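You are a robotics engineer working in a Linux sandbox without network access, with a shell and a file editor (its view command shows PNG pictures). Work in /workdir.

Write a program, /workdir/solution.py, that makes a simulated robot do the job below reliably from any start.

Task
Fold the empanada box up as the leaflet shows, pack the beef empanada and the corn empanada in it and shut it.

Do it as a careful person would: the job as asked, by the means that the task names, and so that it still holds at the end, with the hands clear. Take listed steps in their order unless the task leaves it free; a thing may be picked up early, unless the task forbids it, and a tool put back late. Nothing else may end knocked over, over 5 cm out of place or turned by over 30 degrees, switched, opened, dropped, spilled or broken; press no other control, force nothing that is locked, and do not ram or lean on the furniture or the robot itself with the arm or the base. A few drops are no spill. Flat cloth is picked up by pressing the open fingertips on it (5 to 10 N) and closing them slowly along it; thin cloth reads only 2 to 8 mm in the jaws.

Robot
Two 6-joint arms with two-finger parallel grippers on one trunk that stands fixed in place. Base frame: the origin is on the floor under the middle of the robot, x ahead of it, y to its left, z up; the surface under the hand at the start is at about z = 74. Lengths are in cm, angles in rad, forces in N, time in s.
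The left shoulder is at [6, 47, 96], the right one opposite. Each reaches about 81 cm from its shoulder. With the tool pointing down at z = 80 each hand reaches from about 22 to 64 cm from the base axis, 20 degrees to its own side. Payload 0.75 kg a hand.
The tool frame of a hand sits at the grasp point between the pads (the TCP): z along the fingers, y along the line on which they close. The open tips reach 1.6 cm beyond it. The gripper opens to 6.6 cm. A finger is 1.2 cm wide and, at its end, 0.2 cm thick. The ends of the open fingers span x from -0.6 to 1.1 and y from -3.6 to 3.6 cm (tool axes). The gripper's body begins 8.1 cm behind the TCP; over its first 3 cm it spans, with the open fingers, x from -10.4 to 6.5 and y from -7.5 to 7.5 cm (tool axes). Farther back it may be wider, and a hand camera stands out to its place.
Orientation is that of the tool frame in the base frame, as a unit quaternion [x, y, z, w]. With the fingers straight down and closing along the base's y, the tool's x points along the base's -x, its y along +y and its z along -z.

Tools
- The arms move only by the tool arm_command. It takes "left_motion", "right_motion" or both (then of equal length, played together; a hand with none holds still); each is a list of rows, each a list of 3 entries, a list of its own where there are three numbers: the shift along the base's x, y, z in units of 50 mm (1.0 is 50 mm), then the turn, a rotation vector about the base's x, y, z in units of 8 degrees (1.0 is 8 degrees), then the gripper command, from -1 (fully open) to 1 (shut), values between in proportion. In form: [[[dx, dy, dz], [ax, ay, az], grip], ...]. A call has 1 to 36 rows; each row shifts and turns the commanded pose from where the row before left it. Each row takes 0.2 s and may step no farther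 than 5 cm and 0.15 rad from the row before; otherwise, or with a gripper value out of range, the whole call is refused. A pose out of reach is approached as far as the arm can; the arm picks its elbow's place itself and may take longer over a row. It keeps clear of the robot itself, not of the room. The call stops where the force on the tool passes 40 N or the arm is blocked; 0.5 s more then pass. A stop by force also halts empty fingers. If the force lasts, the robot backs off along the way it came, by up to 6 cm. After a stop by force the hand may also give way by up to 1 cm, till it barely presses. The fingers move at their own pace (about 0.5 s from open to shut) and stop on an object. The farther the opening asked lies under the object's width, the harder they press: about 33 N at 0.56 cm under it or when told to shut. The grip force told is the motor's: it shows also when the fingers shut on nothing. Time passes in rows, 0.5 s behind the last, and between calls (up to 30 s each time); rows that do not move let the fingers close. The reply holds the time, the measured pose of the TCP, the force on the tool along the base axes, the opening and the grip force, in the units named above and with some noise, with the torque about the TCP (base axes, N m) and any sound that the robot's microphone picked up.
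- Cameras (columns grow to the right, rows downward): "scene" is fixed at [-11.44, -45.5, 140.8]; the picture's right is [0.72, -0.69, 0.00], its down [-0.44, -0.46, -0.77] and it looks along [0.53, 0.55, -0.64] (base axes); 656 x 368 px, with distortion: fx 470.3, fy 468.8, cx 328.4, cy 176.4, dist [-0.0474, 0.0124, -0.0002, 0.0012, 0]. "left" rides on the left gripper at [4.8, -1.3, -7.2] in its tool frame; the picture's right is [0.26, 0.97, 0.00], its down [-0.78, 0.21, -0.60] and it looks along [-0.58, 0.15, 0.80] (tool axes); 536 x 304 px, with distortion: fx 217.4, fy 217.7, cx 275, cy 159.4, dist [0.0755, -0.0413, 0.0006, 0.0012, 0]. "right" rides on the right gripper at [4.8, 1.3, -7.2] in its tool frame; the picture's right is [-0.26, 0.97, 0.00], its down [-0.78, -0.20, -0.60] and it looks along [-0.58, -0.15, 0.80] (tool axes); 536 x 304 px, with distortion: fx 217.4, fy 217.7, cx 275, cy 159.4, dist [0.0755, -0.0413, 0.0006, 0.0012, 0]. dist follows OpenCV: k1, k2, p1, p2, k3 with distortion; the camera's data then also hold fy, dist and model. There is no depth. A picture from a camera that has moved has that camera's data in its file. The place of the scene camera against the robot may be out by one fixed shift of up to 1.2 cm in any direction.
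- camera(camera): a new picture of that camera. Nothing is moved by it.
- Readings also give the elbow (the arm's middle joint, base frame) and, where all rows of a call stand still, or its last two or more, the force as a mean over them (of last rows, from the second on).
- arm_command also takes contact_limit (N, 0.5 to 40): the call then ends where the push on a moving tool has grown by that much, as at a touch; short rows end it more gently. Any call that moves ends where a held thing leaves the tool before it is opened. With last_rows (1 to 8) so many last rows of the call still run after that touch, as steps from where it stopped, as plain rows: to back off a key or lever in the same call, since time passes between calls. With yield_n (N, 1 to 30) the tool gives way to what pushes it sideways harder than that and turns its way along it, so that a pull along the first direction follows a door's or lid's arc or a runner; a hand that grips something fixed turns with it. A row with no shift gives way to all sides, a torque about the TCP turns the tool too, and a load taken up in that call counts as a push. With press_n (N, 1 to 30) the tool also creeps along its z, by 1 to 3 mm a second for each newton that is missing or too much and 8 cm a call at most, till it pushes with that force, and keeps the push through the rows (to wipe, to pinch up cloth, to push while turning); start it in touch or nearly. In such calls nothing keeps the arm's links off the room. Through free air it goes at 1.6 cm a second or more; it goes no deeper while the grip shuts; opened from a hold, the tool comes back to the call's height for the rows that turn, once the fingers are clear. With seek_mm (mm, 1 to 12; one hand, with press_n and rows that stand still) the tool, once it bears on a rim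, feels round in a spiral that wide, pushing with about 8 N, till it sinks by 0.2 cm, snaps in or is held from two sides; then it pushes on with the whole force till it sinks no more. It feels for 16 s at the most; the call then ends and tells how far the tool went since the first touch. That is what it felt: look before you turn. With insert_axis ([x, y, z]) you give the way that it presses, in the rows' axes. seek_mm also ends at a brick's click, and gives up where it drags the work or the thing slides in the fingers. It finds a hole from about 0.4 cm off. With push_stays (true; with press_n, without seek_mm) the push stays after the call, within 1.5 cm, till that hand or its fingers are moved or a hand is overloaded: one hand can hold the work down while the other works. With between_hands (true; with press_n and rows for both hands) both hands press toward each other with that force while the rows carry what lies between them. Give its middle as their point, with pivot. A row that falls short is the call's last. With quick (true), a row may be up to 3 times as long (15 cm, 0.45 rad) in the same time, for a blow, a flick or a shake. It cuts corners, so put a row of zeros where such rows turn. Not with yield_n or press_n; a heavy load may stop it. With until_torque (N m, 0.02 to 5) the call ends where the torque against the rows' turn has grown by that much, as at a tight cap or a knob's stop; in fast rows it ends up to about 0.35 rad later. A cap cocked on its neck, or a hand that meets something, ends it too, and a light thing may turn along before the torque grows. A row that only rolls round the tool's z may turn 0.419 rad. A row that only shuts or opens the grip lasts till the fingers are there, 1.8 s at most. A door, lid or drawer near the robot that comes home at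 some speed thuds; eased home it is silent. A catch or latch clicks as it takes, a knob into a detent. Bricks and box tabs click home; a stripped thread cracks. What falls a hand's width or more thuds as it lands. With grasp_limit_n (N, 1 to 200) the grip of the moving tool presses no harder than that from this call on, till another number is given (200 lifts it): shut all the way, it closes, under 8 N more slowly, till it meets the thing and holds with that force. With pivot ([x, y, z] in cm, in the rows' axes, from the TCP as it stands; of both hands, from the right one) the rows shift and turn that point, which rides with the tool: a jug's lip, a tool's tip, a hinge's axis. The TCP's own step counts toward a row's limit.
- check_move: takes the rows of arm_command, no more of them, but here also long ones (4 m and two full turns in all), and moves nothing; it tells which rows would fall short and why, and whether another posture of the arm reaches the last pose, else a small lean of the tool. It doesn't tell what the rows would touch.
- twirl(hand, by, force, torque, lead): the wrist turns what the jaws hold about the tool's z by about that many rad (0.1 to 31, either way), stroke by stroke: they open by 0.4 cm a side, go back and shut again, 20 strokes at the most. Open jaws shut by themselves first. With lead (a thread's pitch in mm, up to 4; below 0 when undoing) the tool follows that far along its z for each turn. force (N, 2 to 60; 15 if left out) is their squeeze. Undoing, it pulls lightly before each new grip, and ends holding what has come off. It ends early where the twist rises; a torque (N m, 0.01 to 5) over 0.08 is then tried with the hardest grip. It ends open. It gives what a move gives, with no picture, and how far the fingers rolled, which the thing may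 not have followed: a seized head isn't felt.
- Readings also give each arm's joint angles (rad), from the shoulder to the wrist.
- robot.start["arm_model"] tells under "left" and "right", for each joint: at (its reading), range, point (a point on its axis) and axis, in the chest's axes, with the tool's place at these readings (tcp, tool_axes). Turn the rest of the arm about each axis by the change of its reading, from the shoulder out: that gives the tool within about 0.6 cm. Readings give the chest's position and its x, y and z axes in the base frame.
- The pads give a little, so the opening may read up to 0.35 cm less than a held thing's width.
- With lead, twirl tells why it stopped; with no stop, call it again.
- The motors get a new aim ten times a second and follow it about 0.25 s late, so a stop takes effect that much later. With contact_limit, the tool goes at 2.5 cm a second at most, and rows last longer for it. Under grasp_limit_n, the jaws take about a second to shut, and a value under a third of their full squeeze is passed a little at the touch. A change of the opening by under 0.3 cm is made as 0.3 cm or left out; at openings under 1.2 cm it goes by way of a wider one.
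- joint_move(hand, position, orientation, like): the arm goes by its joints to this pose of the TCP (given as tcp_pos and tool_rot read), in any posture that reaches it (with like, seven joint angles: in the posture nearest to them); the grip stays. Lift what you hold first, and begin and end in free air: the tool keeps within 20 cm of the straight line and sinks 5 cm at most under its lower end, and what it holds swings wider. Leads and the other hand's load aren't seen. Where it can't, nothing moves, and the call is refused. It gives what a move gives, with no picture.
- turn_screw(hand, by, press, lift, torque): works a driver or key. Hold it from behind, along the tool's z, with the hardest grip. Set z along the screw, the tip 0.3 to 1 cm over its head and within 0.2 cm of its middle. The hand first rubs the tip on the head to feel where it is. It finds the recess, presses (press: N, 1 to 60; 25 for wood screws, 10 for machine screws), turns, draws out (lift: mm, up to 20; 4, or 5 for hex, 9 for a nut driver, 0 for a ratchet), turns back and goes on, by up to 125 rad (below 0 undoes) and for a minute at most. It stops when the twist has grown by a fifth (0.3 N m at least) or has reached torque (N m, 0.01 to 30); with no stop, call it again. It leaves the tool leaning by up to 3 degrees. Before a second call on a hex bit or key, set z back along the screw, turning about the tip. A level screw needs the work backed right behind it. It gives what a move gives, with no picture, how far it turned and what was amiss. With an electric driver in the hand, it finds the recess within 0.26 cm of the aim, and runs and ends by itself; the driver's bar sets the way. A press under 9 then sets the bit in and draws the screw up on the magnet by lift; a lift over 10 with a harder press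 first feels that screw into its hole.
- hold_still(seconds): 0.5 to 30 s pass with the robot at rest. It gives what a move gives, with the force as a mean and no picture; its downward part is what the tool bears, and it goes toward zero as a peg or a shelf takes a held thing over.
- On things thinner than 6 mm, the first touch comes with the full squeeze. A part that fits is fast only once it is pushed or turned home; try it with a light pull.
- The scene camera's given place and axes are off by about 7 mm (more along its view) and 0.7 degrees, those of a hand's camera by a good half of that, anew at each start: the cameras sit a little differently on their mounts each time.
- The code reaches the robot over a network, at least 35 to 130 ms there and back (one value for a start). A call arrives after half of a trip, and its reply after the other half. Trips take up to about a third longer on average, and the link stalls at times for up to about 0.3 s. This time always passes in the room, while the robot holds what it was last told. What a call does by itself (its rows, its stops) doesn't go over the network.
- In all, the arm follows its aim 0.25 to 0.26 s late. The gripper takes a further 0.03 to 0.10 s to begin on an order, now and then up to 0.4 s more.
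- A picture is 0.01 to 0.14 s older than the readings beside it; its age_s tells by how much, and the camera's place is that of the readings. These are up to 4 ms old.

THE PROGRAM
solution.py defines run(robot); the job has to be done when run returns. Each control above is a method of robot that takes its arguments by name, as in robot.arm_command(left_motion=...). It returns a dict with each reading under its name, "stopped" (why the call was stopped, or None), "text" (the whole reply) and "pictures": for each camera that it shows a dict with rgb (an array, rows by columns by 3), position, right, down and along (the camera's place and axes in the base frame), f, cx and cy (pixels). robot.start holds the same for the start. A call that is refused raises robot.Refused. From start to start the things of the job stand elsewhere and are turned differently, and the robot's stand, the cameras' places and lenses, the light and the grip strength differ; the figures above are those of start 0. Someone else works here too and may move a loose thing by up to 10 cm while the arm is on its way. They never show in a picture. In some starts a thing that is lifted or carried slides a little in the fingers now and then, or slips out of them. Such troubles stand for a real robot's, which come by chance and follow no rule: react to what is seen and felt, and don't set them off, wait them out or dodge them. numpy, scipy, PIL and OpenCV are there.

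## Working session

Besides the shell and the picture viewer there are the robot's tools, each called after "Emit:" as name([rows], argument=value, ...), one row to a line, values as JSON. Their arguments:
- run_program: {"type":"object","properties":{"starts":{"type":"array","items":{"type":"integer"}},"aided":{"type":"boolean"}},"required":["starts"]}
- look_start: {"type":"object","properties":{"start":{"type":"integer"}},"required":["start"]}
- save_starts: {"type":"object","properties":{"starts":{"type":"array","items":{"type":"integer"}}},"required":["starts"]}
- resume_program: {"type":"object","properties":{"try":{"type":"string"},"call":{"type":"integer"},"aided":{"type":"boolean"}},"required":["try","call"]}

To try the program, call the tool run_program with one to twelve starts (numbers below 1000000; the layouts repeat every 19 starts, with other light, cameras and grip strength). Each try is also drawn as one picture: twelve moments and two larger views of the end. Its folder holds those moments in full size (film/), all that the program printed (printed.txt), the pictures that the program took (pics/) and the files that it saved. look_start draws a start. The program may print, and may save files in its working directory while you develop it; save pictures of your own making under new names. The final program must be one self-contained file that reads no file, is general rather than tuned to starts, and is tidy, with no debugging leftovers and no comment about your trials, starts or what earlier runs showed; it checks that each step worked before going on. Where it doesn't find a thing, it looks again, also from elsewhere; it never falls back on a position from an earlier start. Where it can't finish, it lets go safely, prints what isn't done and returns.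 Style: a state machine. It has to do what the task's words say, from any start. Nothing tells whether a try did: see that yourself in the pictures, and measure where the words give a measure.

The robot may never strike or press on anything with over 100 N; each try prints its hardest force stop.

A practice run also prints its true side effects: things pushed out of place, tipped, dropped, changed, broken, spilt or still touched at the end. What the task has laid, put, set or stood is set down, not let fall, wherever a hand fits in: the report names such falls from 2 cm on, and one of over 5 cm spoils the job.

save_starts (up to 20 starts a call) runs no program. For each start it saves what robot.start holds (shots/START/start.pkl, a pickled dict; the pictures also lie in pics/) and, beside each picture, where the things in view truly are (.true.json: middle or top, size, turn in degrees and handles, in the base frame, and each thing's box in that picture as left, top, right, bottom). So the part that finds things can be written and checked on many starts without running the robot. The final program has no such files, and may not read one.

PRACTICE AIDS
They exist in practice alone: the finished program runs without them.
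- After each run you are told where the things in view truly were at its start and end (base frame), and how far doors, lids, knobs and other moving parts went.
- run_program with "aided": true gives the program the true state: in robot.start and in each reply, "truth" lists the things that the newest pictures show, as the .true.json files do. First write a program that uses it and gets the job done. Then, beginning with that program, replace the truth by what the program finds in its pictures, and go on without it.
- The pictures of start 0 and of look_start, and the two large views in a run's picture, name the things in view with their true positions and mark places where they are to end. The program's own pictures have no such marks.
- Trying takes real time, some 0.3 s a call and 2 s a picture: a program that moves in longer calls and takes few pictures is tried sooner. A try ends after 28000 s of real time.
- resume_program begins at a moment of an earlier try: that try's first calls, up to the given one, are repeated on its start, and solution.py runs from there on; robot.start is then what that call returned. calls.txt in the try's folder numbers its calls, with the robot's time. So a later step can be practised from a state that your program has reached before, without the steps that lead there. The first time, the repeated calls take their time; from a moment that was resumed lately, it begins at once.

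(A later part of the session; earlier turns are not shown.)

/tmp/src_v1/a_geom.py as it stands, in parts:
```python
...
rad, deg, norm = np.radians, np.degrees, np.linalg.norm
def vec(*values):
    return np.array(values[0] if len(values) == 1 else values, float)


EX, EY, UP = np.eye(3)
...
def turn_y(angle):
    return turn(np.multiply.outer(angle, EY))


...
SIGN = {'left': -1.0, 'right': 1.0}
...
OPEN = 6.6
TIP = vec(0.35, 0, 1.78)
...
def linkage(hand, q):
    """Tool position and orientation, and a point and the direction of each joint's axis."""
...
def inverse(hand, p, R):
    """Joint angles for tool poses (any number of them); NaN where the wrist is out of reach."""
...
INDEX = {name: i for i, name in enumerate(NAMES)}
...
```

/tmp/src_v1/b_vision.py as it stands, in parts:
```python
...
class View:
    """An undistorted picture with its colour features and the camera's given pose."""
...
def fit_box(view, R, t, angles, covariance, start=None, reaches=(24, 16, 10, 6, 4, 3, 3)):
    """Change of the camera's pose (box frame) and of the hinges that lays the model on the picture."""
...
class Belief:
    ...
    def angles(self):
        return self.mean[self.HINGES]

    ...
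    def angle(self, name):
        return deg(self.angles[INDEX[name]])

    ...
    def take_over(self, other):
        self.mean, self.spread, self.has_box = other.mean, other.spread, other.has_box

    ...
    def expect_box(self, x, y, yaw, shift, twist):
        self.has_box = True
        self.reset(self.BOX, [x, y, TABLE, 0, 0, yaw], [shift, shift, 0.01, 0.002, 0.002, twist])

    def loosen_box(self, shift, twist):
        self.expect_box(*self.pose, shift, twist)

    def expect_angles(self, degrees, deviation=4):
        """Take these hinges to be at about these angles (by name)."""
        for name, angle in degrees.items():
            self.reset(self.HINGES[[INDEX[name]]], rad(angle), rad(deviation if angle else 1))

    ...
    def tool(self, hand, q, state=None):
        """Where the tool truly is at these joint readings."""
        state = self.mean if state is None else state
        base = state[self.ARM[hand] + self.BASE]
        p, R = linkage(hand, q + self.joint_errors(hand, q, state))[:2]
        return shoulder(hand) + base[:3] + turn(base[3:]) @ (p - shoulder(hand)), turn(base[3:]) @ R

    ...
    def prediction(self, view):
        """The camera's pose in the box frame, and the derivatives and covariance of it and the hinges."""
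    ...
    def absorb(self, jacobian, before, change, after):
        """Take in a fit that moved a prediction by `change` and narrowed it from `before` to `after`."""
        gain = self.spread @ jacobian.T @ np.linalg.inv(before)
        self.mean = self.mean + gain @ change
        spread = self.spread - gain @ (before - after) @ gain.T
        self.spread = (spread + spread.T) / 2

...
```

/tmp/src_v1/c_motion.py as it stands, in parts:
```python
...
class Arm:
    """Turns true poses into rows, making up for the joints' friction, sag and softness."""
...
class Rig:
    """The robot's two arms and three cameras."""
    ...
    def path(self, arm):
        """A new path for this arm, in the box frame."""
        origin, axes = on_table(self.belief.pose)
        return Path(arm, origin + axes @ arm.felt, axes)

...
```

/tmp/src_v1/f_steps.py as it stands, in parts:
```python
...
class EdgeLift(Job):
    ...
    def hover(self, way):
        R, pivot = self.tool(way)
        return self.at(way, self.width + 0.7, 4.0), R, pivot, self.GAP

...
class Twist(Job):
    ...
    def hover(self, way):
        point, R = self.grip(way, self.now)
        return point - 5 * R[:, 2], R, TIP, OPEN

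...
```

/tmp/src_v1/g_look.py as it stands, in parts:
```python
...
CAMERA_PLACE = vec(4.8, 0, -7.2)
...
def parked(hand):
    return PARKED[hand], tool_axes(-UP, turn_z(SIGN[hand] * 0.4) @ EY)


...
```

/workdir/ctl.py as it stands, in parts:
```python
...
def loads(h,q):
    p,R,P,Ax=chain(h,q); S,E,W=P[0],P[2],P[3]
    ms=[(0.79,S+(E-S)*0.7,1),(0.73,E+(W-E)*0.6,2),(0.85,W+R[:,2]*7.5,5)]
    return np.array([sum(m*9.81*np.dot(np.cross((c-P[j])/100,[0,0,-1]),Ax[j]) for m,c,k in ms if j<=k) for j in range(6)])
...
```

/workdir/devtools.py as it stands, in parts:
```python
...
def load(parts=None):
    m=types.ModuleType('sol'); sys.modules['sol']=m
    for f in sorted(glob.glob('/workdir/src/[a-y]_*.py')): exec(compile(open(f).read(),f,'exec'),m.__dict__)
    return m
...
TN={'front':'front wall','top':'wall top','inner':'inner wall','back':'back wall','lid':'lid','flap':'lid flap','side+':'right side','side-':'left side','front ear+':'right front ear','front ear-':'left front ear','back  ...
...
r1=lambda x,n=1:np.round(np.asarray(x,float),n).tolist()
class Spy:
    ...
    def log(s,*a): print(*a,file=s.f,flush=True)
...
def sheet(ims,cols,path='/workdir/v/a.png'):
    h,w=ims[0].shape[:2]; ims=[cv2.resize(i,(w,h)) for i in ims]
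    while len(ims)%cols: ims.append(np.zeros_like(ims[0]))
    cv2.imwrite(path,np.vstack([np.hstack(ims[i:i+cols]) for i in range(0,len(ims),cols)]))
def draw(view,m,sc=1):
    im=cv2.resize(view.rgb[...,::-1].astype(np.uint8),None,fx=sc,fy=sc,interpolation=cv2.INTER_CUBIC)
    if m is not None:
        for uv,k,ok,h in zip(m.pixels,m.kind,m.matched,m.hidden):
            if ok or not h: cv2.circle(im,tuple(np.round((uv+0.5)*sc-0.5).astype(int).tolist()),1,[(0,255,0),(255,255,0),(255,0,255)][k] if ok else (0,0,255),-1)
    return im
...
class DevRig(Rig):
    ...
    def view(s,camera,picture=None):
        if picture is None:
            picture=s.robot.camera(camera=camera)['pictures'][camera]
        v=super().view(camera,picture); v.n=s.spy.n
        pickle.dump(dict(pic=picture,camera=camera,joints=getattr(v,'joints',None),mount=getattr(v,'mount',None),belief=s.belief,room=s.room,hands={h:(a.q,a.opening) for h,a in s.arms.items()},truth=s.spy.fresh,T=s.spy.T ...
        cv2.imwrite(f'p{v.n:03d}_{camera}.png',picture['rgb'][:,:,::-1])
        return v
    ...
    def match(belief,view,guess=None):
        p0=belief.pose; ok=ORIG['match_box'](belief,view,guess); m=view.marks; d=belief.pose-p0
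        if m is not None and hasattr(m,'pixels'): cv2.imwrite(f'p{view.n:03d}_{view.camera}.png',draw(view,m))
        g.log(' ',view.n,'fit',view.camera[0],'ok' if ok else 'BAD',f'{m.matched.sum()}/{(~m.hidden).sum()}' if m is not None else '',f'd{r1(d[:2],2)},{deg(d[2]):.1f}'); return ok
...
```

View /workdir/v/a.png

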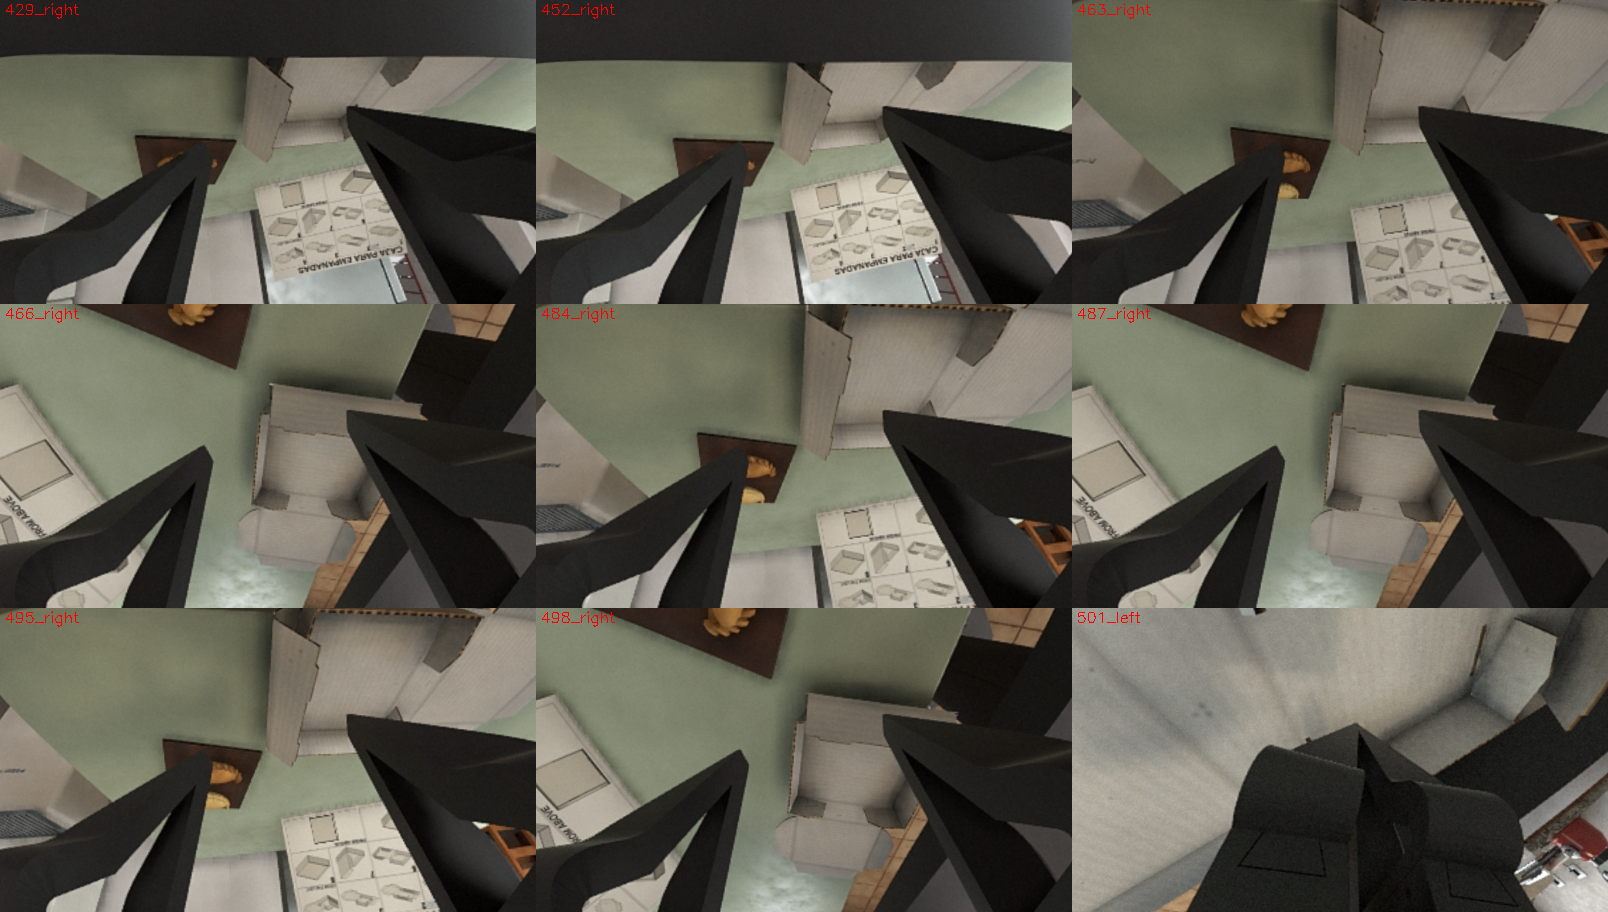

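```bash
cd /workdir && cat > /tmp/h36c.py <<'E'
import sys; sys.path.insert(0,'/workdir')
from devtools import *
import json
snaps=pickle.load(open(glob.glob('/workdir/runs/076_start36*')[0]+'/snaps.pkl','rb'))
own,rg=pickle.loads(snaps[max(snaps)]); b=rg['belief']
d=glob.glob('/workdir/runs/075_start36*')[0]
for n in ['341_left','372_left','400_left','403_left','421_left','429_right','433_left','452_right','456_left','463_right','466_right','484_right','487_right','495_right','498_right']:
    h=n.split('_')[1]; j=json.load(open(f'{d}/pics/{n}.json')); j['rgb']=cv2.imread(f'{d}/pics/{n}.png')[:,:,::-1]; v=View(j)
    mR,mt=rg['arms'][h].view.mount
    R=v.R@mR.T; p=v.t-R@mt; q=inverse(h,p,R); P,RR=b.tool(h,q)
    print(n,r1(q,2),'tilt',r1(deg(np.arccos(-RR[2,2]))),[r1(P+RR@(CAMERA_PLACE+30*turn_y(-rad(a))@UP)) for a in (22,43)])
E
python3 /tmp/h36c.py; sed -n '/^class Belief/,/^def /p' src/b_vision.py src/a_geom.py | head -130
```

```text
341_left [1.02, -1.03, 2.9, -0.23, 0.79, 0.46] tilt 30.2 [[29.0, 25.1, 76.3], [32.7, 21.8, 86.0]]
372_left [1.68, -0.23, 2.44, -0.61, 1.09, 2.02] tilt 30.1 [[29.3, 23.9, 77.0], [34.3, 23.8, 86.7]]
400_left [1.69, -0.23, 2.44, -0.61, 1.1, 2.03] tilt 30.2 [[29.0, 23.8, 77.0], [34.1, 23.7, 86.7]]
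403_left [0.91, 0.02, 1.84, -0.21, 1.48, -0.77] tilt 15.2 [[28.6, 23.6, 76.7], [26.8, 13.4, 80.0]]
421_left [1.0, 0.46, 1.36, -0.05, 1.85, -0.02] tilt 30.2 [[24.8, 19.9, 74.3], [30.1, 10.4, 74.8]]
429_right [1.51, 0.26, 1.88, -0.66, 0.84, 1.51] tilt 31.8 [[31.4, 4.2, 76.3], [36.1, 5.5, 86.2]]
433_left [1.0, 0.37, 1.33, 0.18, 1.27, 2.38] tilt 14.9 [[30.2, 4.2, 77.0], [32.1, 14.4, 80.3]]
452_right [1.51, 0.23, 1.92, -0.66, 0.81, 1.52] tilt 31.8 [[31.1, 3.8, 76.2], [35.8, 5.0, 86.0]]
456_left [1.04, 0.35, 1.37, 0.09, 1.2, 2.78] tilt 14.6 [[29.9, 4.0, 77.0], [28.2, 14.3, 80.4]]
463_right [1.31, 0.31, 1.62, -0.29, 1.07, 1.09] tilt 18.7 [[34.1, 1.6, 75.9], [40.7, 3.6, 84.4]]
466_right [0.97, 0.67, 0.94, -0.07, 1.55, -1.01] tilt 4.2 [[35.8, 2.1, 74.0], [31.9, 10.8, 79.5]]
484_right [1.31, 0.3, 1.64, -0.3, 1.05, 1.1] tilt 18.9 [[34.1, 1.2, 75.7], [40.7, 3.2, 84.3]]
487_right [0.97, 0.67, 0.95, -0.07, 1.54, -1.01] tilt 4.5 [[35.8, 2.0, 73.9], [31.9, 10.7, 79.3]]
495_right [1.31, 0.3, 1.66, -0.3, 1.04, 1.11] tilt 18.9 [[34.1, 1.0, 75.4], [40.6, 2.9, 83.9]]
498_right [0.97, 0.65, 0.99, -0.07, 1.52, -1.01] tilt 4.4 [[35.8, 1.7, 73.6], [32.0, 10.4, 79.0]]
class Belief:
    """A Kalman filter over the arms' and cameras' errors, the box's pose and its hinge angles."""

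    ARM = {'left': 0, 'right': 22}
    OFFSETS, SAG, BASE, MOUNT = np.arange(6), np.arange(6, 10), np.arange(10, 16), np.arange(16, 22)
    SCENE, BOX, HINGES = np.arange(44, 50), np.arange(50, 56), np.arange(56, 56 + COUNT)
    PICTURE_NOISE = np.diag(vec([0.08] * 3 + [0.004] * 3 + [0.002] * COUNT)**2)

    def __init__(self):
        arm = ([0.02] * 3 + [0.06] * 3 + [0.001, 0.002, 0.015, 0.015]
               + [0.4] * 3 + [0.008] * 3 + [0.3] * 3 + [0.004] * 3)
        self.spread = np.diag(vec(2 * arm + [0.9] * 3 + [0.009] * 3 + [1e-3] * (6 + COUNT))**2)
        self.mean = np.zeros(len(self.spread))
        self.mean[self.BOX[2]] = TABLE
        self.has_box = False

    @property
    def angles(self):
        return self.mean[self.HINGES]

    @property
    def pose(self):
        return self.mean[self.BOX[[0, 1, 5]]]

    def angle(self, name):
        return deg(self.angles[INDEX[name]])

    def box(self, state=None):
        """The box frame's origin and axes."""
        x, y, z, roll, pitch, yaw = (self.mean if state is None else state)[self.BOX]
        return vec(x, y, z), turn_z(yaw) @ turn(vec(roll, pitch, 0))

    def take_over(self, other):
        self.mean, self.spread, self.has_box = other.mean, other.spread, other.has_box

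    def reset(self, indices, mean, deviation):
        self.mean[indices] = mean
        self.spread[indices, :] = self.spread[:, indices] = 0
        self.spread[indices, indices] = np.square(deviation)

    def expect_box(self, x, y, yaw, shift, twist):
        self.has_box = True
        self.reset(self.BOX, [x, y, TABLE, 0, 0, yaw], [shift, shift, 0.01, 0.002, 0.002, twist])

    def loosen_box(self, shift, twist):
        self.expect_box(*self.pose, shift, twist)

    def expect_angles(self, degrees, deviation=4):
        """Take these hinges to be at about these angles (by name)."""
        for name, angle in degrees.items():
            self.reset(self.HINGES[[INDEX[name]]], rad(angle), rad(deviation if angle else 1))

    def joint_errors(self, hand, q, state):
        sag = np.concatenate([[0], state[self.ARM[hand] + self.SAG], [0]])
        return state[self.ARM[hand] + self.OFFSETS] + sag * gravity_torques(hand, q)

    def tool(self, hand, q, state=None):
        """Where the tool truly is at these joint readings."""
        state = self.mean if state is None else state
        base = state[self.ARM[hand] + self.BASE]
        p, R = linkage(hand, q + self.joint_errors(hand, q, state))[:2]
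        return shoulder(hand) + base[:3] + turn(base[3:]) @ (p - shoulder(hand)), turn(base[3:]) @ R

    def joints(self, hand, p, R, sag=True):
        """The joint readings that truly put the tool there."""
        base = self.mean[self.ARM[hand] + self.BASE]
        q = inverse(hand, shoulder(hand) + (p - shoulder(hand) - base[:3]) @ turn(base[3:]), turn(-base[3:]) @ R)
        if sag and np.isfinite(q).all():
            return q - self.joint_errors(hand, q, self.mean)
        return q - self.mean[self.ARM[hand] + self.OFFSETS]

    def camera(self, view, state=None):
        """The true axes and place of the camera that took this view."""
        state = self.mean if state is None else state
        if view.camera == 'scene':
            return turn(state[self.SCENE[3:]]) @ view.R, view.t + state[self.SCENE[:3]]
        p, R = self.tool(view.camera, view.joints, state)
        mount = state[self.ARM[view.camera] + self.MOUNT]
        return R @ turn(mount[3:]) @ view.mount[0], p + R @ (view.mount[1] + mount[:3])

    def camera_on_box(self, view, state=None):
        (R, t), (origin, axes) = self.camera(view, state), self.box(state)
        return axes.T @ R, (t - origin) @ axes

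    def prediction(self, view):
        """The camera's pose in the box frame, and the derivatives and covariance of it and the hinges."""
        R, t = self.camera_on_box(view)
        jacobian = np.zeros((6 + COUNT, len(self.mean)))
        jacobian[6:, self.HINGES] = np.eye(COUNT)
        own = self.SCENE if view.camera == 'scene' else self.ARM[view.camera] + np.arange(22)
        for k in (*own, *self.BOX):
            state = self.mean.copy()
            state[k] += 1e-5
            R2, t2 = self.camera_on_box(view, state)
            jacobian[:6, k] = np.concatenate([t2 - t, rotvec(R2 @ R.T)]) / 1e-5
        return R, t, jacobian, jacobian @ self.spread @ jacobian.T + self.PICTURE_NOISE

    def absorb(self, jacobian, before, change, after):
        """Take in a fit that moved a prediction by `change` and narrowed it from `before` to `after`."""
        gain = self.spread @ jacobian.T @ np.linalg.inv(before)
        self.mean = self.mean + gain @ change
        spread = self.spread - gain @ (before - after) @ gain.T
        self.spread = (spread + spread.T) / 2

    def calibrate_mount(self, view):
        fit = fit_mount(view, *view.mount)
        if fit is not None:
            indices = self.ARM[view.camera] + self.MOUNT
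            self.mean[indices] = fit[0]
            self.spread[np.ix_(indices, indices)] = fit[1]
        return fit is not None
import copy
import re
from collections import Counter, defaultdict

import cv2
import numpy as np
from scipy.sparse import coo_matrix
from scipy.sparse.csgraph import dijkstra
from scipy.spatial import cKDTree
from scipy.spatial.distance import cdist
from scipy.spatial.transform import Rotation

# ---------------------------------------------------------------- geometry (cm, rad, N)

TABLE = 74.0
rad, deg, norm = np.radians, np.degrees, np.linalg.norm


def vec(*values):
```

```bash
cd /workdir && sed -n 1,215p src/b_vision.py; ls runs/076_start22*/*.pkl | wc -l; ls runs/071_start11*/*.pkl | wc -l; df -h /workdir | tail -1; nproc
```

```text
# ---------------------------------------------------------------- seeing

OUTLINE_EDGE, CUT_EDGE, CREASE = 0, 1, 2


class View:
    """An undistorted picture with its colour features and the camera's given pose."""

    def __init__(self, picture):
        u, _, v = np.linalg.svd(np.column_stack([picture[k] for k in ('right', 'down', 'along')]))
        self.R, self.t = u @ v, vec(picture['position'])
        self.focal = vec(picture['f'], picture.get('fy', picture['f']))
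        self.centre = vec(picture['cx'], picture['cy'])
        matrix = np.column_stack([np.diag([*self.focal, 1])[:, :2], [*self.centre, 1]])
        self.rgb = cv2.undistort(picture['rgb'], matrix, vec(picture.get('dist', [0] * 5))).astype(np.float32)
        self.size = vec(self.rgb.shape[1::-1])
        log = np.log(cv2.GaussianBlur(self.rgb, (0, 0), 0.6) + 6)
        self.pink = log @ np.float32([0.6, -1, 0.4])
        self.light = log.mean(-1)
        self.brown = log[..., 0] - log[..., 2]
        self.features = np.dstack([self.pink, self.light, self.brown])
        self.dark = min(4.3, np.percentile(self.light, 75) - 0.8)
        self.split, self.marks = self.card_table_split(), None
        self.classify()

    def card_table_split(self):
        """The pinkness halfway between the green table's and the card's."""
        split, pink = -0.062, self.pink[(self.light > self.dark + 0.3) & (self.brown < 0.45)]
        for _ in range(3):
            near = pink[np.abs(pink - split) < 0.1]
            table, card = near[near < split], near[near > split]
            if min(len(table), len(card)) > 1500:
                split = np.clip((np.median(table) + np.median(card)) / 2, -0.095, -0.03)
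        return split

    def classify(self):
        """How much each pixel looks like the table, like card or paper, like food, and like the board or food."""
        def above(image, level, width):
            return np.clip((image - level) / width + 0.5, 0, 1)

        green = (self.pink < self.split) & (self.light > self.dark) & (self.brown < 0.45)
        cast, level = np.median(self.features[green], 0)[:0:-1] if green.sum() > 500 else (0.15, self.dark + 0.6)
        warm = self.brown - cast
        bright, pinkish = above(self.light, self.dark, 0.2), above(self.pink, self.split, 0.03)
        plain = 1 - above(warm, 0.25, 0.1)
        self.table, self.pale = bright * plain * (1 - pinkish), bright * plain * pinkish
        golden = above(warm, 0.36, 0.1)
        food = (golden > 0.5) & ((self.rgb[..., 0] + 6) * (1 - np.exp(-warm)) > 0.37 * np.exp(level))
        self.pastry = cv2.morphologyEx(food.astype(np.uint8), cv2.MORPH_OPEN, np.ones((3, 3)))
        self.features[cv2.morphologyEx(self.pastry, cv2.MORPH_OPEN, np.ones((15, 15))) > 0] = 0
        self.wood = np.maximum(golden * above(self.light, self.dark - 0.4, 0.2),
                               (1 - bright) * pinkish * above(warm, 0.1, 0.1))

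    def blank_out(self, mask):
        """Make these pixels count as showing nothing."""
        self.covered = mask > 0
        for image in (self.features, self.table, self.pale, self.pastry, self.wood):
            image[self.covered] = 0

    def project(self, points, R, t):
        c = (points - t) @ R
        return self.centre + self.focal * c[..., :2] / np.maximum(c[..., 2:], 0.3), c[..., 2]

    def rays(self, pixels, R):
        return np.column_stack([(pixels - self.centre) / self.focal, np.ones(len(pixels))]) @ R.T

    def sample(self, image, pixels):
        """Image values at these pixels; NaN outside the picture."""
        grid = np.clip(pixels, -9, 9999).astype(np.float32).reshape(len(pixels), -1, 2)
        values = cv2.remap(image, grid, None, cv2.INTER_LINEAR, borderValue=(np.nan,) * 4)
        return values.reshape(pixels.shape[:-1] + image.shape[2:])

    def edge_geometry(self, points, along, outward, R, t):
        """Pixels and picture normals of edge points, and how they move along these with the point."""
        pixels, depth = self.project(points, R, t)
        tangent = unit(self.project(points + 0.02 * along, R, t)[0] - pixels)
        normal = np.column_stack([-tangent[:, 1], tangent[:, 0]])
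        away = self.project(points + 0.02 * outward, R, t)[0] - pixels
        normal *= np.sign((normal * away).sum(1) + 1e-12)[:, None]
        gain = normal * self.focal / depth[:, None]
        gain = np.column_stack([gain, -(gain * (pixels - self.centre) / self.focal).sum(1)]) @ R.T
        return pixels, normal, gain


class Marks:
    """The box's edges that a camera at R, t (box frame) should see, and their derivatives."""

    def __init__(self, view, R, t, angles):
        frames = panel_frames(angles)
        axes = frames[0][EDGE_PANEL]
        points = apply(axes, EDGE_POINT) + frames[1][EDGE_PANEL]
        along, out, normal = apply(axes, EDGE_ALONG), apply(axes, EDGE_OUT), axes[:, :, 2]
        distance, ray = norm(points - t, axis=1), unit(points - t)
        pixel_size = distance / view.focal[0]
        aside = unit(np.cross(ray, along))
        aside *= np.sign((aside * out).sum(1) + 1e-9)[:, None]
        pixels, depth = view.project(points, R, t)
        _, other = first_panel(frames, t, ray, EDGE_PANEL)
        seen = ((depth > 2) & (pixels > 4).all(1) & (pixels < view.size - 5).all(1)
                & (np.abs((ray * along).sum(1)) < 0.97) & (other > distance - 0.35))
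        corner = points + normal * HALF * np.sign((aside * normal).sum(1))[:, None]
        face = points - normal * HALF * np.sign((ray * normal).sum(1))[:, None]
        on_card = first_panel(frames, t, corner + 2.5 * aside * pixel_size[:, None] - t)[0] >= 0
        outline = seen & ~on_card
        cut = (seen & on_card & (EDGE_HINGE < 0) & (-(ray * out).sum(1) * 2 * HALF > 1.2 * pixel_size)
               & (points[:, 2] > 0.6))
        crease = (seen & on_card & (EDGE_HINGE == EDGE_PANEL) & (np.abs(angles[EDGE_PANEL]) < 0.12)
                  & (np.abs((ray * normal).sum(1)) > 0.3) & ~MOVED_BY[EDGE_PANEL, INDEX['front']])
        chosen = np.concatenate([np.flatnonzero(mask) for mask in (outline, cut, crease)])
        points = np.concatenate([corner[outline], points[cut], face[crease]])
        self.kind = np.repeat([OUTLINE_EDGE, CUT_EDGE, CREASE], [outline.sum(), cut.sum(), crease.sum()])
        self.panel = EDGE_PANEL[chosen]
        self.pixels, self.normal, gain = view.edge_geometry(points, along[chosen], aside[chosen], R, t)
        pivots, hinge_axes = apply(frames[0], HINGE) + frames[1], apply(frames[0], AXIS)
        by_hinge = np.einsum('nk,njk->nj', gain, np.cross(hinge_axes, points[:, None] - pivots))
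        self.jacobian = np.column_stack([-gain, -np.cross(points - t, gain), by_hinge * MOVED_BY[self.panel]])
        self.view = view

    def responses(self, reach):
        """How well each mark's kind of edge shows at each offset along its normal, and where it is hidden."""
        view, pad = self.view, 6
        steps = np.arange(-reach - pad, reach + pad + 1)
        tangent = self.normal[:, ::-1] * [1, -1]
        pixels = (self.pixels[:, None, None] + steps[:, None, None] * self.normal[:, None, None]
                  + vec(-2, 0, 2)[:, None] * tangent[:, None, None])
        values = view.sample(view.features, pixels)
        dark = ~(values[..., 1].min(2) > view.dark - 0.7 * (self.kind == CUT_EDGE)[:, None])
        pink, light, brown = np.moveaxis(np.nan_to_num(values.mean(2)), -1, 0)

        def at(profile, *offsets):
            return np.mean([profile[:, pad + k:profile.shape[1] - pad + k] for k in offsets], 0)

        def cardlike(pinkness):
            return np.clip((pinkness - view.split) / 0.03 + 0.5, 0, 1)

        outline = ((at(pink, -1, -2) - at(pink, 1, 2)) / 0.05
                   * cardlike(at(pink, -2, -3)) * (1 - cardlike(at(pink, 3, 4))))
        cut = ((at(brown, -1, 0, 0, 1) - np.maximum(at(brown, 4), at(brown, -4))) / 0.06
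               + np.clip((np.minimum(at(light, 4), at(light, -4)) - at(light, -1, 0, 0, 1)) / 0.25, 0, 1))
        crease = ((np.minimum(at(light, 4, 5), at(light, -4, -5)) - at(light, -1, 0, 0, 1)) / 0.03
                  * cardlike(at(pink, 0)))
        hidden = at(dark, -5, -3, 3, 5) > 0
        return np.choose(self.kind[:, None], [outline, cut, crease]) * ~hidden, hidden

    def search(self, reach):
        """Find each mark's edge within `reach` pixels; sets its offset and weight."""
        response, hidden = self.responses(reach + 1)
        steps, middle = np.arange(-reach, reach + 1), response[:, 1:-1]
        peak = (middle >= response[:, :-2]) & (middle > response[:, 2:]) & (middle > 0.6)
        score = peak * (np.minimum(middle, 1.5) * np.exp(-1.4 * (steps / reach)**2) + 0.01 * middle)
        best, n = score.argmax(1), np.arange(len(score))
        a, b, c = (response[n, best + k] for k in range(3))
        self.offset = (steps[best] + 0.5 * (a - c) / np.minimum(a - 2 * b + c, -1e-6)
                       - 0.9 * (self.kind == OUTLINE_EDGE))
        self.weight = (score[n, best] > 0) * np.clip(b / 1.5, 0, 1) * vec(1, 0.7, 0.7)[self.kind]
        self.hidden = hidden[:, reach + 1]


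def robust_step(jacobian, offset, weight, scale, prior_information, prior_offset):
    """One robust least-squares step, and the information that the measurements carry."""
    step = np.zeros(jacobian.shape[1])
    for width in (2, 1, 1, 1, 1):
        w = weight / (1 + ((offset - jacobian @ step) / (scale * width))**2) / (2 * scale)**2
        information = jacobian.T @ (jacobian * w[:, None])
        step = np.linalg.solve(information + prior_information,
                               jacobian.T @ (w * offset) - prior_information @ prior_offset)
    return step, information


def fit_box(view, R, t, angles, covariance, start=None, reaches=(24, 16, 10, 6, 4, 3, 3)):
    """Change of the camera's pose (box frame) and of the hinges that lays the model on the picture."""
    prior = np.linalg.inv(covariance)
    change = np.zeros(len(prior)) if start is None else start.copy()
    for reach in reaches:
        marks = Marks(view, turn(change[3:6]) @ R, t + change[:3], angles + change[6:])
        if len(marks.kind) < 10:
            return None
        marks.search(reach)
        step, information = robust_step(marks.jacobian, marks.offset, marks.weight, max(0.7, reach / 5),
                                        prior, change)
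        change += step
    marks.matched = (marks.weight > 0) & (np.abs(marks.offset - marks.jacobian @ step) < 1.8)
    return change, np.linalg.inv(information + prior), marks


def fit_mount(view, R, t):
    """Shift and turn of a hand camera from its given pose R, t (tool frame), from the open fingertips."""
    corners = vec([-0.49, 3.35, 0.07], [-0.08, 3.28, 1.67], [0.91, 3.3, 1.67], [1.48, 3.3, 0.07])
    shares = np.linspace(0.15, 0.85, 6)[:, None]
    points = np.concatenate([a + (b - a) * shares for a, b in zip(corners, corners[1:])])
    along = np.repeat(np.diff(corners, axis=0), len(shares), 0)
    outward = np.cross(along, EY)
    points, along, outward = (np.concatenate([v, v * [1, -1, 1]]) for v in (points, along, outward))
    prior, change, grey = np.diag(vec([0.3] * 3 + [0.004] * 3)**-2), np.zeros(6), view.rgb.mean(-1)
    for reach in (22, 14, 8, 4, 3):
        pixels, normal, gain = view.edge_geometry(points, along, outward, turn(change[3:]) @ R, t + change[:3])
        steps = np.arange(-reach - 2, reach + 3)
        profile = np.nan_to_num(view.sample(grey, pixels[:, None] + steps[:, None] * normal[:, None]))
        rise = (profile[:, 3:-1] - profile[:, 1:-3]) * (profile[:, 4:] + 8 > 1.35 * (profile[:, :-4] + 8))
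        rise *= profile[:, :-4] < 95
        best, n = np.clip(rise.argmax(1), 1, 2 * reach - 1), np.arange(len(rise))
        a, b, c = (rise[n, best + k] for k in (-1, 0, 1))
        offset = best - reach + np.clip(0.5 * (a - c) / np.minimum(a - 2 * b + c, -1e-6), -1, 1)
        jacobian = np.column_stack([-gain, -np.cross(points - t - change[:3], gain)])
        step, information = robust_step(jacobian, offset, (b > 12) * 1.0, max(0.6, reach / 5), prior, change)
        change += step
    matched = (b > 12) & (np.abs(offset - jacobian @ step) < 1.2)
    return (change, np.linalg.inv(information + prior)) if matched.sum() >= 28 else None


class Belief:
    """A Kalman filter over the arms' and cameras' errors, the box's pose and its hinge angles."""

148
171
/dev/vda        252G  9.1G   73G  12% /
2
```

```bash
cd /workdir && cat > /tmp/chi.py <<'E'
import sys; sys.path.insert(0,'/workdir')
from devtools import *
import json
def mkview(D):
    g=Rig.__new__(Rig); g.belief=D['belief']; g.room=D['room']; g.arms={}
    for h,(q,o) in D['hands'].items():
        a=Arm(h,g.belief); a.q,a.opening=q,o; a.read_p,a.read_R=linkage(h,q)[:2]; g.arms[h]=a
    v=g.view(D['camera'],D['pic'])
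    if D['camera']!='scene': v.joints,v.mount=D['joints'],D['mount']
    return g,v
def stats(b,v):
    b0=copy.deepcopy(b); R,t,J,before=b.prediction(v); fit=fit_box(v,R,t,b.angles,before)
    if fit is None: return None
    ch,after,m=fit; chi=ch@np.linalg.solve(before,ch); ok=m.matched.sum()>=max(20,.6*(~m.hidden).sum()) and chi<60
    b.absorb(J,before,ch,after); d=(b.mean-b0.mean)[:50]; own=d@np.linalg.solve(b0.spread[:50,:50],d)
    sh=0
    if v.camera!='scene': sh=norm(b.tool(v.camera,v.joints)[0]-b0.tool(v.camera,v.joints)[0])
    v.marks=m
    return ok,chi,own,sh,m.matched.sum(),(~m.hidden).sum()
if __name__=='__main__':
  out=[]
  for d in sorted(sum((glob.glob(f'/workdir/runs/{p}*') for p in sys.argv[1:]),[])):
    used={int(m[1]) for l in open(d+'/log.txt') for m in [re.match(r'\s+(\d+) fit \w ok',l)] if m}
    for f in sorted(glob.glob(d+'/v*.pkl')):
        n=int(os.path.basename(f)[1:].split('_')[0])
        if n<40 or n not in used: continue
        D=pickle.load(open(f,'rb')); b=D['belief']
        for name,t in TN.items():
            tr=D['T'].get('empanada box '+t,{}).get('now',0)
            if abs(tr-b.angle(name))>12: b.expect_angles({name:tr+2})
        g,v=mkview(D); r=stats(b,v)
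        if r and r[0]: out.append((d.split('/')[-1],n,D['camera'],*r[1:]))
  pickle.dump(out,open('/tmp/chi.pkl','wb'))
  A=vec([o[3:] for o in out]); print(len(A)); print(np.percentile(A[:,:3],[50,80,90,95,98,99.5],axis=0).round(2))
  for o in sorted(out,key=lambda o:-o[4])[:25]: print(*o[:3],r1(o[3:]))
E
time python3 /tmp/chi.py 076 071_start11 071_start17 071_start4 071_start18
```

```text
bash: 20709 Killed                     python3 /tmp/chi.py 076 071_start11 071_start17 071_start4 071_start18

real	1m4.828s
user	1m38.580s
sys	0m6.655s
```

```bash
cd /workdir && cat > /tmp/h36d.py <<'E'
import sys; sys.path.insert(0,'/tmp')
from chi import *
snaps=pickle.load(open(glob.glob('/workdir/runs/076_start36*')[0]+'/snaps.pkl','rb'))
own,rg=pickle.loads(snaps[sorted(snaps)[-2]]); b=rg['belief']; b00=copy.deepcopy(b)
d=glob.glob('/workdir/runs/075_start36*')[0]
b.expect_angles({'front':52,'top':62,'inner':40,'lid':0,'side+':80,'side-':80}); b.expect_box(29.8,8.5,rad(-5),1.5,0.1)
ims=[]
for n in ['422_scene','421_left','425_scene','429_right','433_left','452_right','456_left','463_right','466_right']:
    h=n.split('_')[1]; j=json.load(open(f'{d}/pics/{n}.json')); j['rgb']=cv2.imread(f'{d}/pics/{n}.png')[:,:,::-1]; v=View(j)
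    hands={k:(inverse(k,*parked(k)),OPEN) for k in SIGN}; q=mount=None
    if h!='scene':
        mount=mR,mt=rg['arms'][h].view.mount; R=v.R@mR.T; p=v.t-R@mt; q=inverse(h,p,R); hands[h]=(q,OPEN)
    g,v=mkview(dict(belief=b,room=rg['room'],hands=hands,camera=h,pic=j,joints=q,mount=mount))
    if n!='422_scene': b.loosen_box(0.8,0.04)
    t=copy.deepcopy(b); r=stats(t,v)
    if r[0]: b.take_over(t)
    qh=vec(.88,.46,2.11,1.56,.38,-.51)
    print(n,r1(r),r1(b.pose,2),r1(deg(b.angles[[INDEX[k] for k in('front','top','inner')]]),0),'hover shift',r1(b.tool('right',qh)[0]-b00.tool('right',qh)[0]))
    ims.append(draw(v,v.marks))
sheet(ims[::-1],3)
E
python3 /tmp/h36d.py
```

```text
422_scene [0.0, 0.9, 0.0, 0.0, 105.0, 215.0] [29.8, 8.5, -0.09] [52.0, 62.0, 40.0] hover shift [0.0, 0.0, 0.0]
421_left [1.0, 5.2, 0.1, 0.0, 236.0, 303.0] [30.06, 8.7, -0.0] [53.0, 62.0, 40.0] hover shift [-0.0, 0.0, 0.0]
425_scene [0.0, 0.1, 0.0, 0.0, 124.0, 265.0] [30.06, 8.7, -0.0] [53.0, 62.0, 40.0] hover shift [-0.0, 0.0, 0.0]
429_right [0.0, 0.4, 0.1, 0.0, 120.0, 207.0] [30.06, 8.7, -0.0] [53.0, 62.0, 40.0] hover shift [-0.0, 0.0, 0.0]
433_left [1.0, 1.3, 0.1, 0.0, 229.0, 366.0] [30.05, 8.84, 0.0] [53.0, 61.0, 39.0] hover shift [-0.0, 0.0, 0.0]
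452_right [0.0, 0.9, 0.2, 0.1, 111.0, 206.0] [30.05, 8.84, 0.0] [53.0, 61.0, 39.0] hover shift [-0.0, 0.0, 0.0]
456_left [0.0, 1.6, 0.0, 0.0, 170.0, 285.0] [30.05, 8.84, 0.0] [53.0, 61.0, 39.0] hover shift [-0.0, 0.0, 0.0]
463_right [1.0, 1.0, 0.1, 0.1, 107.0, 144.0] [30.13, 8.56, 0.0] [53.0, 61.0, 39.0] hover shift [0.0, 0.1, 0.0]
466_right [1.0, 0.8, 0.3, 0.0, 188.0, 294.0] [30.03, 8.8, 0.01] [52.0, 61.0, 39.0] hover shift [-0.0, 0.0, 0.0]
```

View /workdir/v/a.png

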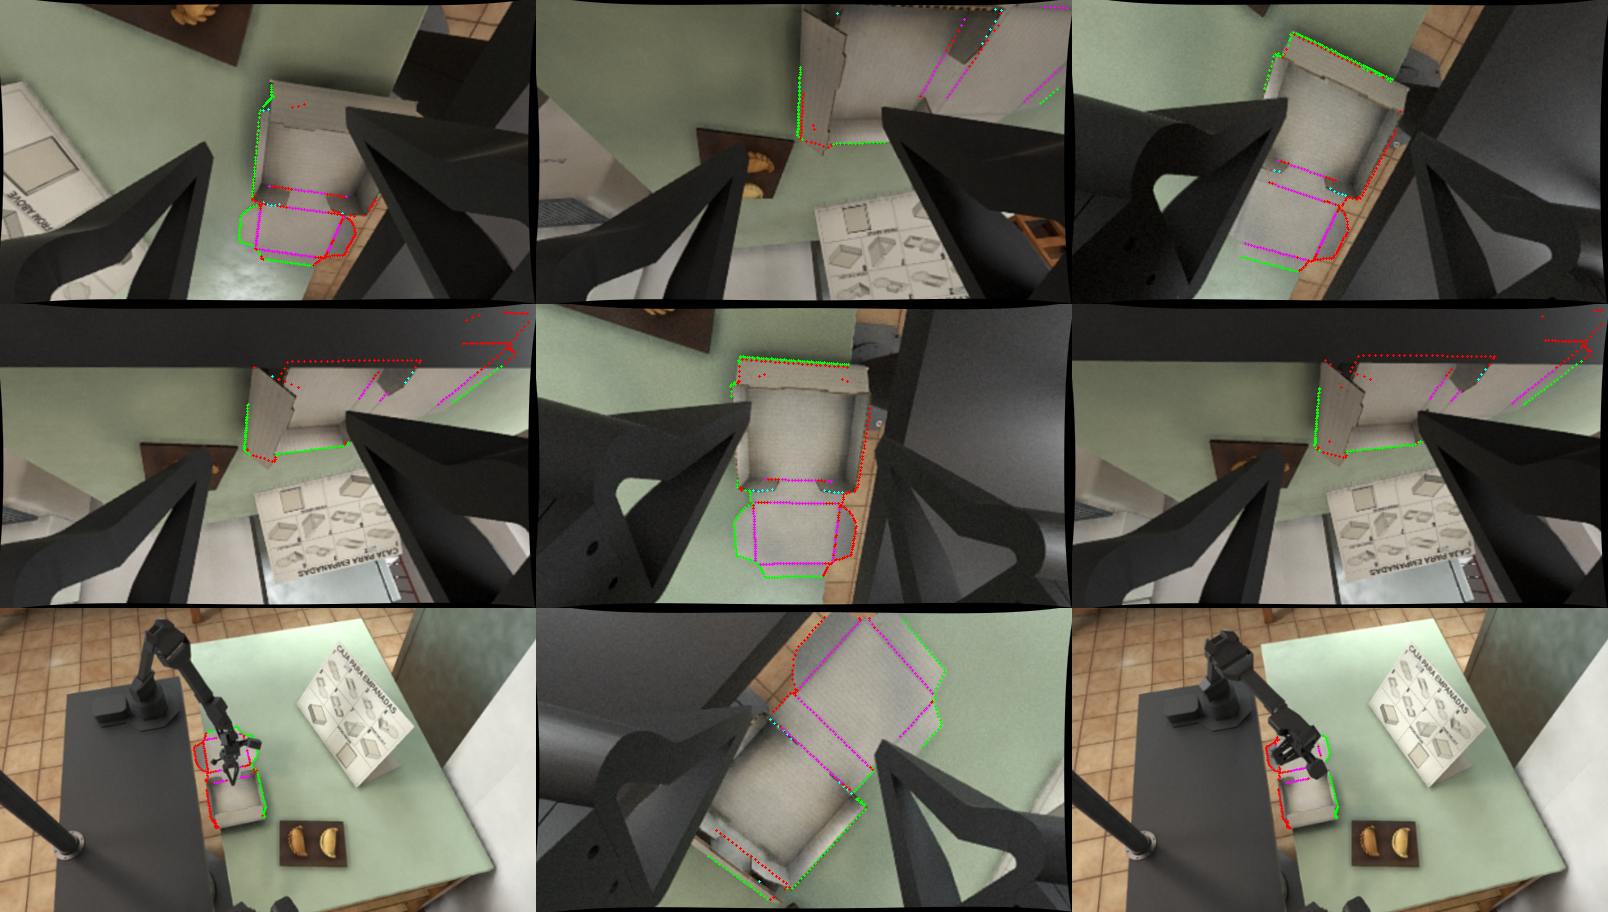

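```bash
cd /workdir
sed -i 's/        g,v=mkview(D); r=stats(b,v)/        g,v=mkview(D); r=stats(b,v); v.marks=None/' /tmp/chi.py && time python3 /tmp/chi.py 076 071_start11 071_start17 071_start4 071_start18
```

```text
841
[[9.100e-01 7.000e-02 1.000e-02]
 [1.910e+00 2.300e-01 2.000e-02]
 [3.020e+00 4.100e-01 4.000e-02]
 [4.480e+00 5.700e-01 7.000e-02]
 [7.890e+00 9.400e-01 1.900e-01]
 [1.547e+01 1.610e+00 8.300e-01]]
071_start17 372 right [15.7, 7.7, 2.0, 211.0, 282.0]
071_start17 380 right [4.7, 2.7, 0.6, 60.0, 78.0]
071_start17 42 right [3.4, 2.5, 0.9, 116.0, 130.0]
071_start17 425 right [4.4, 1.9, 0.2, 142.0, 169.0]
071_start18 526 left [20.4, 1.6, 0.1, 264.0, 301.0]
071_start4 132 right [3.9, 1.5, 0.0, 87.0, 95.0]
071_start18 542 right [2.1, 1.4, 0.6, 89.0, 105.0]
076_start37 74 right [3.2, 1.4, 0.0, 156.0, 177.0]
076_start22 161 right [2.3, 1.3, 0.3, 155.0, 218.0]
071_start18 503 left [19.9, 1.2, 0.1, 267.0, 346.0]
071_start17 408 left [12.1, 1.2, 0.0, 221.0, 287.0]
071_start18 61 left [12.7, 1.2, 0.0, 291.0, 309.0]
071_start18 156 right [3.1, 1.2, 0.1, 114.0, 132.0]
071_start11 70 right [3.1, 1.1, 0.1, 157.0, 177.0]
076_start22 51 right [2.0, 1.0, 0.5, 37.0, 47.0]
076_start36 41 right [1.4, 1.0, 0.6, 105.0, 121.0]
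076_start33 76 right [2.7, 1.0, 0.1, 142.0, 155.0]
071_start17 399 right [5.9, 0.9, 0.2, 57.0, 68.0]
076_start29 70 left [5.2, 0.9, 0.1, 282.0, 324.0]
071_start11 377 right [6.1, 0.9, 0.1, 174.0, 191.0]
076_start22 413 left [14.4, 0.9, 0.1, 54.0, 75.0]
071_start4 80 scene [2.1, 0.9, 0.0, 381.0, 428.0]
071_start17 436 left [5.4, 0.8, 0.0, 310.0, 390.0]
071_start11 58 left [2.0, 0.8, 0.1, 199.0, 225.0]
076_start32 40 scene [13.4, 0.7, 0.0, 376.0, 417.0]
real	2m2.292s
user	3m29.470s
sys	0m4.195s
```

```bash
cd /workdir && cat > /tmp/h36e.py <<'E'
import sys; sys.path.insert(0,'/tmp')
from chi import *
snaps=pickle.load(open(glob.glob('/workdir/runs/076_start36*')[0]+'/snaps.pkl','rb'))
own,rg=pickle.loads(snaps[max(snaps)]); b=rg['belief']
d=glob.glob('/workdir/runs/075_start36*')[0]
for f in sorted(glob.glob(d+'/pics/*_right.json')):
    j=json.load(open(f)); j['rgb']=cv2.imread(f[:-4]+'png')[:,:,::-1]; v=View(j); h='right'
    mR,mt=rg['arms'][h].view.mount
    R=v.R@mR.T; p=v.t-R@mt; q=inverse(h,p,R); P,RR=b.tool(h,q)
    print(os.path.basename(f)[:3],r1(q,2),'tilt',r1(deg(np.arccos(-RR[2,2]))),'tip',r1(P+RR@TIP))
def sd(b,h,q):
    J=np.zeros((3,len(b.mean))); p0=b.tool(h,q)[0]
    for k in b.ARM[h]+np.arange(22):
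        s=b.mean.copy(); s[k]+=1e-5; J[:,k]=(b.tool(h,q,s)[0]-p0)/1e-5
    return np.sqrt(np.diag(J@b.spread@J.T))
for k in sorted(snaps):
    bb=pickle.loads(snaps[k])[1]['belief']; qh=vec(.88,.46,2.11,1.56,.38,-.51)
    print(k,r1(sd(bb,'right',qh),2),r1(bb.tool('right',qh)[0]-b.tool('right',qh)[0]))
E
python3 /tmp/h36e.py; grep -n -B3 -A12 "372 fit r" runs/071_start17*/log.txt | cut -c1-200
```

```text
000 [1.02, 0.94, 0.29, 0.0, 1.92, 1.01] tilt 1.6 tip [34.5, 1.3, 97.3]
022 [0.64, 0.11, 1.78, -0.01, 1.29, -0.07] tilt 0.8 tip [35.8, -24.8, 94.3]
053 [1.04, 0.72, 1.39, 0.24, 0.95, 0.41] tilt 13.3 tip [28.6, 0.7, 78.5]
090 [1.2, 0.74, 1.35, -0.13, 0.72, 1.84] tilt 22.2 tip [27.9, 7.4, 79.4]
109 [1.07, 0.31, 1.86, 0.33, 0.53, -0.59] tilt 30.1 tip [26.1, -1.7, 87.0]
123 [1.08, 0.86, 1.31, 0.65, 0.43, -0.93] tilt 39.9 tip [31.4, 12.1, 77.5]
155 [1.01, 0.91, 1.22, 0.48, 0.4, -0.68] tilt 40.2 tip [37.2, 11.1, 77.2]
191 [1.15, 0.87, 1.28, -0.67, 0.45, 0.92] tilt 40.2 tip [36.8, 9.7, 77.4]
211 [1.11, 0.93, 1.03, -0.15, 0.94, -2.71] tilt 18.0 tip [35.3, 7.3, 77.4]
232 [1.13, 0.83, 1.23, -0.16, 0.82, -2.68] tilt 18.7 tip [33.3, 5.6, 77.4]
247 [0.86, 0.87, 0.9, 0.2, 1.25, -0.94] tilt 14.3 tip [41.2, 0.8, 83.8]
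250 [1.13, 0.78, 1.32, -0.01, 1.14, -2.81] tilt 3.2 tip [27.2, -1.4, 76.6]
281 [1.14, 0.86, 1.27, -0.22, 0.51, 0.38] tilt 31.8 tip [33.4, 9.5, 76.6]
319 [1.1, 0.9, 1.27, 0.66, 0.48, 0.59] tilt 37.7 tip [28.8, 12.8, 75.9]
345 [1.1, 0.89, 1.29, 0.68, 0.47, 0.57] tilt 38.2 tip [28.5, 12.8, 76.0]
376 [1.1, 0.9, 1.29, 0.67, 0.47, 0.57] tilt 37.9 tip [28.8, 12.6, 75.7]
429 [1.51, 0.26, 1.88, -0.66, 0.84, 1.51] tilt 31.8 tip [17.4, -2.8, 88.8]
452 [1.51, 0.23, 1.92, -0.66, 0.81, 1.52] tilt 31.8 tip [17.2, -3.5, 88.7]
463 [1.31, 0.31, 1.62, -0.29, 1.07, 1.09] tilt 18.7 tip [22.4, -2.8, 91.6]
466 [0.97, 0.67, 0.94, -0.07, 1.55, -1.01] tilt 4.2 tip [37.0, -3.8, 93.1]
484 [1.31, 0.3, 1.64, -0.3, 1.05, 1.1] tilt 18.9 tip [22.4, -3.2, 91.4]
487 [0.97, 0.67, 0.95, -0.07, 1.54, -1.01] tilt 4.5 tip [37.0, -3.8, 93.1]
495 [1.31, 0.3, 1.66, -0.3, 1.04, 1.11] tilt 18.9 tip [22.4, -3.4, 91.0]
498 [0.97, 0.65, 0.99, -0.07, 1.52, -1.01] tilt 4.4 tip [37.0, -4.2, 92.7]
0 [1.52, 1.12, 1.29] [-0.1, 0.0, 0.0]
17 [0.94, 0.93, 0.82] [0.6, -0.0, 0.2]
55 [0.45, 0.59, 0.32] [-0.1, -0.2, -0.1]
79 [0.37, 0.52, 0.3] [-0.1, 0.0, 0.0]
114 [0.37, 0.52, 0.3] [-0.0, 0.0, 0.0]
141 [0.37, 0.52, 0.3] [-0.0, 0.0, 0.0]
159 [0.29, 0.46, 0.28] [-0.0, -0.1, -0.0]
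178 [0.29, 0.46, 0.28] [-0.0, -0.0, -0.0]
196 [0.27, 0.42, 0.27] [-0.0, 0.1, 0.0]
216 [0.25, 0.39, 0.27] [0.0, 0.1, 0.1]
251 [0.24, 0.34, 0.25] [-0.0, -0.0, -0.0]
281 [0.24, 0.34, 0.25] [0.0, 0.0, 0.0]
381-  370 fit s ok 97/126 d[-0.25, 0.19],0.1
382-  369 fit r BAD 14/132 d[0.0, 0.0],0.0
383-  370 fit s ok 100/153 d[-0.28, 0.18],-0.2
384:  372 fit r ok 203/276 d[0.16, 1.08],-0.7
385-  369 fit r BAD 14/123 d[0.0, 0.0],0.0
386-  370 fit s ok 100/153 d[-0.28, 0.18],-0.2
387:  372 fit r ok 203/280 d[0.16, 1.08],-0.7
388-372 INSPECT err[0.3, 1.9],-0.7 T~84(93) I~96(86) Fl~90(41) | 34.8,19.1,163  cpu20
389-JOB WingTwist wing- 1.00 right (33, 1) hold ([3.3, 2.1], 5) at [35.1, 21.0],162 cpu0
390-  375 fit l ok 71/79 d[0.21, -1.02],0.9
391-375 CHECK_BOX err[0.5, 0.9],0.2 T~84(93) I~96(86) Fl~90(41) | 34.8,19.1,163  cpu0
392-376 take_hold |l e[0.14,-0.17,-0.11] 0.2 F[0,-3,8] | 34.8,19.1,163 
393-377 take_hold |l e[0.13,-0.19,-0.1] 0.5 F[3,-0,19] | 34.8,19.1,163 
394-378 take_hold |l e[0.15,-0.21,-0.09] 0.5 F[-4,1,23] | 34.8,19.1,163 
395-  380 fit r ok 57/80 d[0.42, 0.13],0.0
396-380 CHECK_BOX err[0.9, 1.0],0.2 T~84(93) I~96(86) Fl~90(41) | 34.8,19.1,163  cpu0
397-381 perform |r e[0.23,0.26,-0.18] 0.4 F[2,4,1] o0.2/33 | 34.8,19.1,163 L=50 W-=31
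398-382 perform |r e[0.63,0.15,-0.01] 0.9 F[0,-5,-1] o0.2/34 | 34.8,19.2,163 L=49 Fl=13 W-=126
399-383 wait 34.8,19.2,164 B=2.0 L=47 Fl=12
```

```bash
cd /workdir && ls runs/075_start36/pics/*.png | sed 's/.*\///' | awk '$1>="228" && $1<="290"' | tr '\n' ' '; python3 - <<'E'
import cv2,glob,numpy as np
d=glob.glob('/workdir/runs/075_start36*')[0]
fs=[f for f in sorted(glob.glob(d+'/pics/*.png')) if 228<=int(f.split('/')[-1][:3])<=283][:12]
ims=[]
for f in fs:
    im=cv2.resize(cv2.imread(f),(480,272)); cv2.putText(im,f.split('/')[-1][:-4],(4,14),0,0.5,(0,0,255),1); ims.append(im)
while len(ims)%4: ims.append(0*ims[0])
cv2.imwrite('/workdir/v/a.png',np.vstack([np.hstack(ims[i:i+4]) for i in range(0,len(ims),4)]))
E
```

```text
228_scene.png 232_right.png 233_scene.png 238_left.png 247_right.png 248_scene.png 250_right.png 251_scene.png 258_left.png 269_left.png 270_scene.png 272_left.png 277_left.png 278_scene.png 281_right.png 282_scene.png 287_left.png 
```

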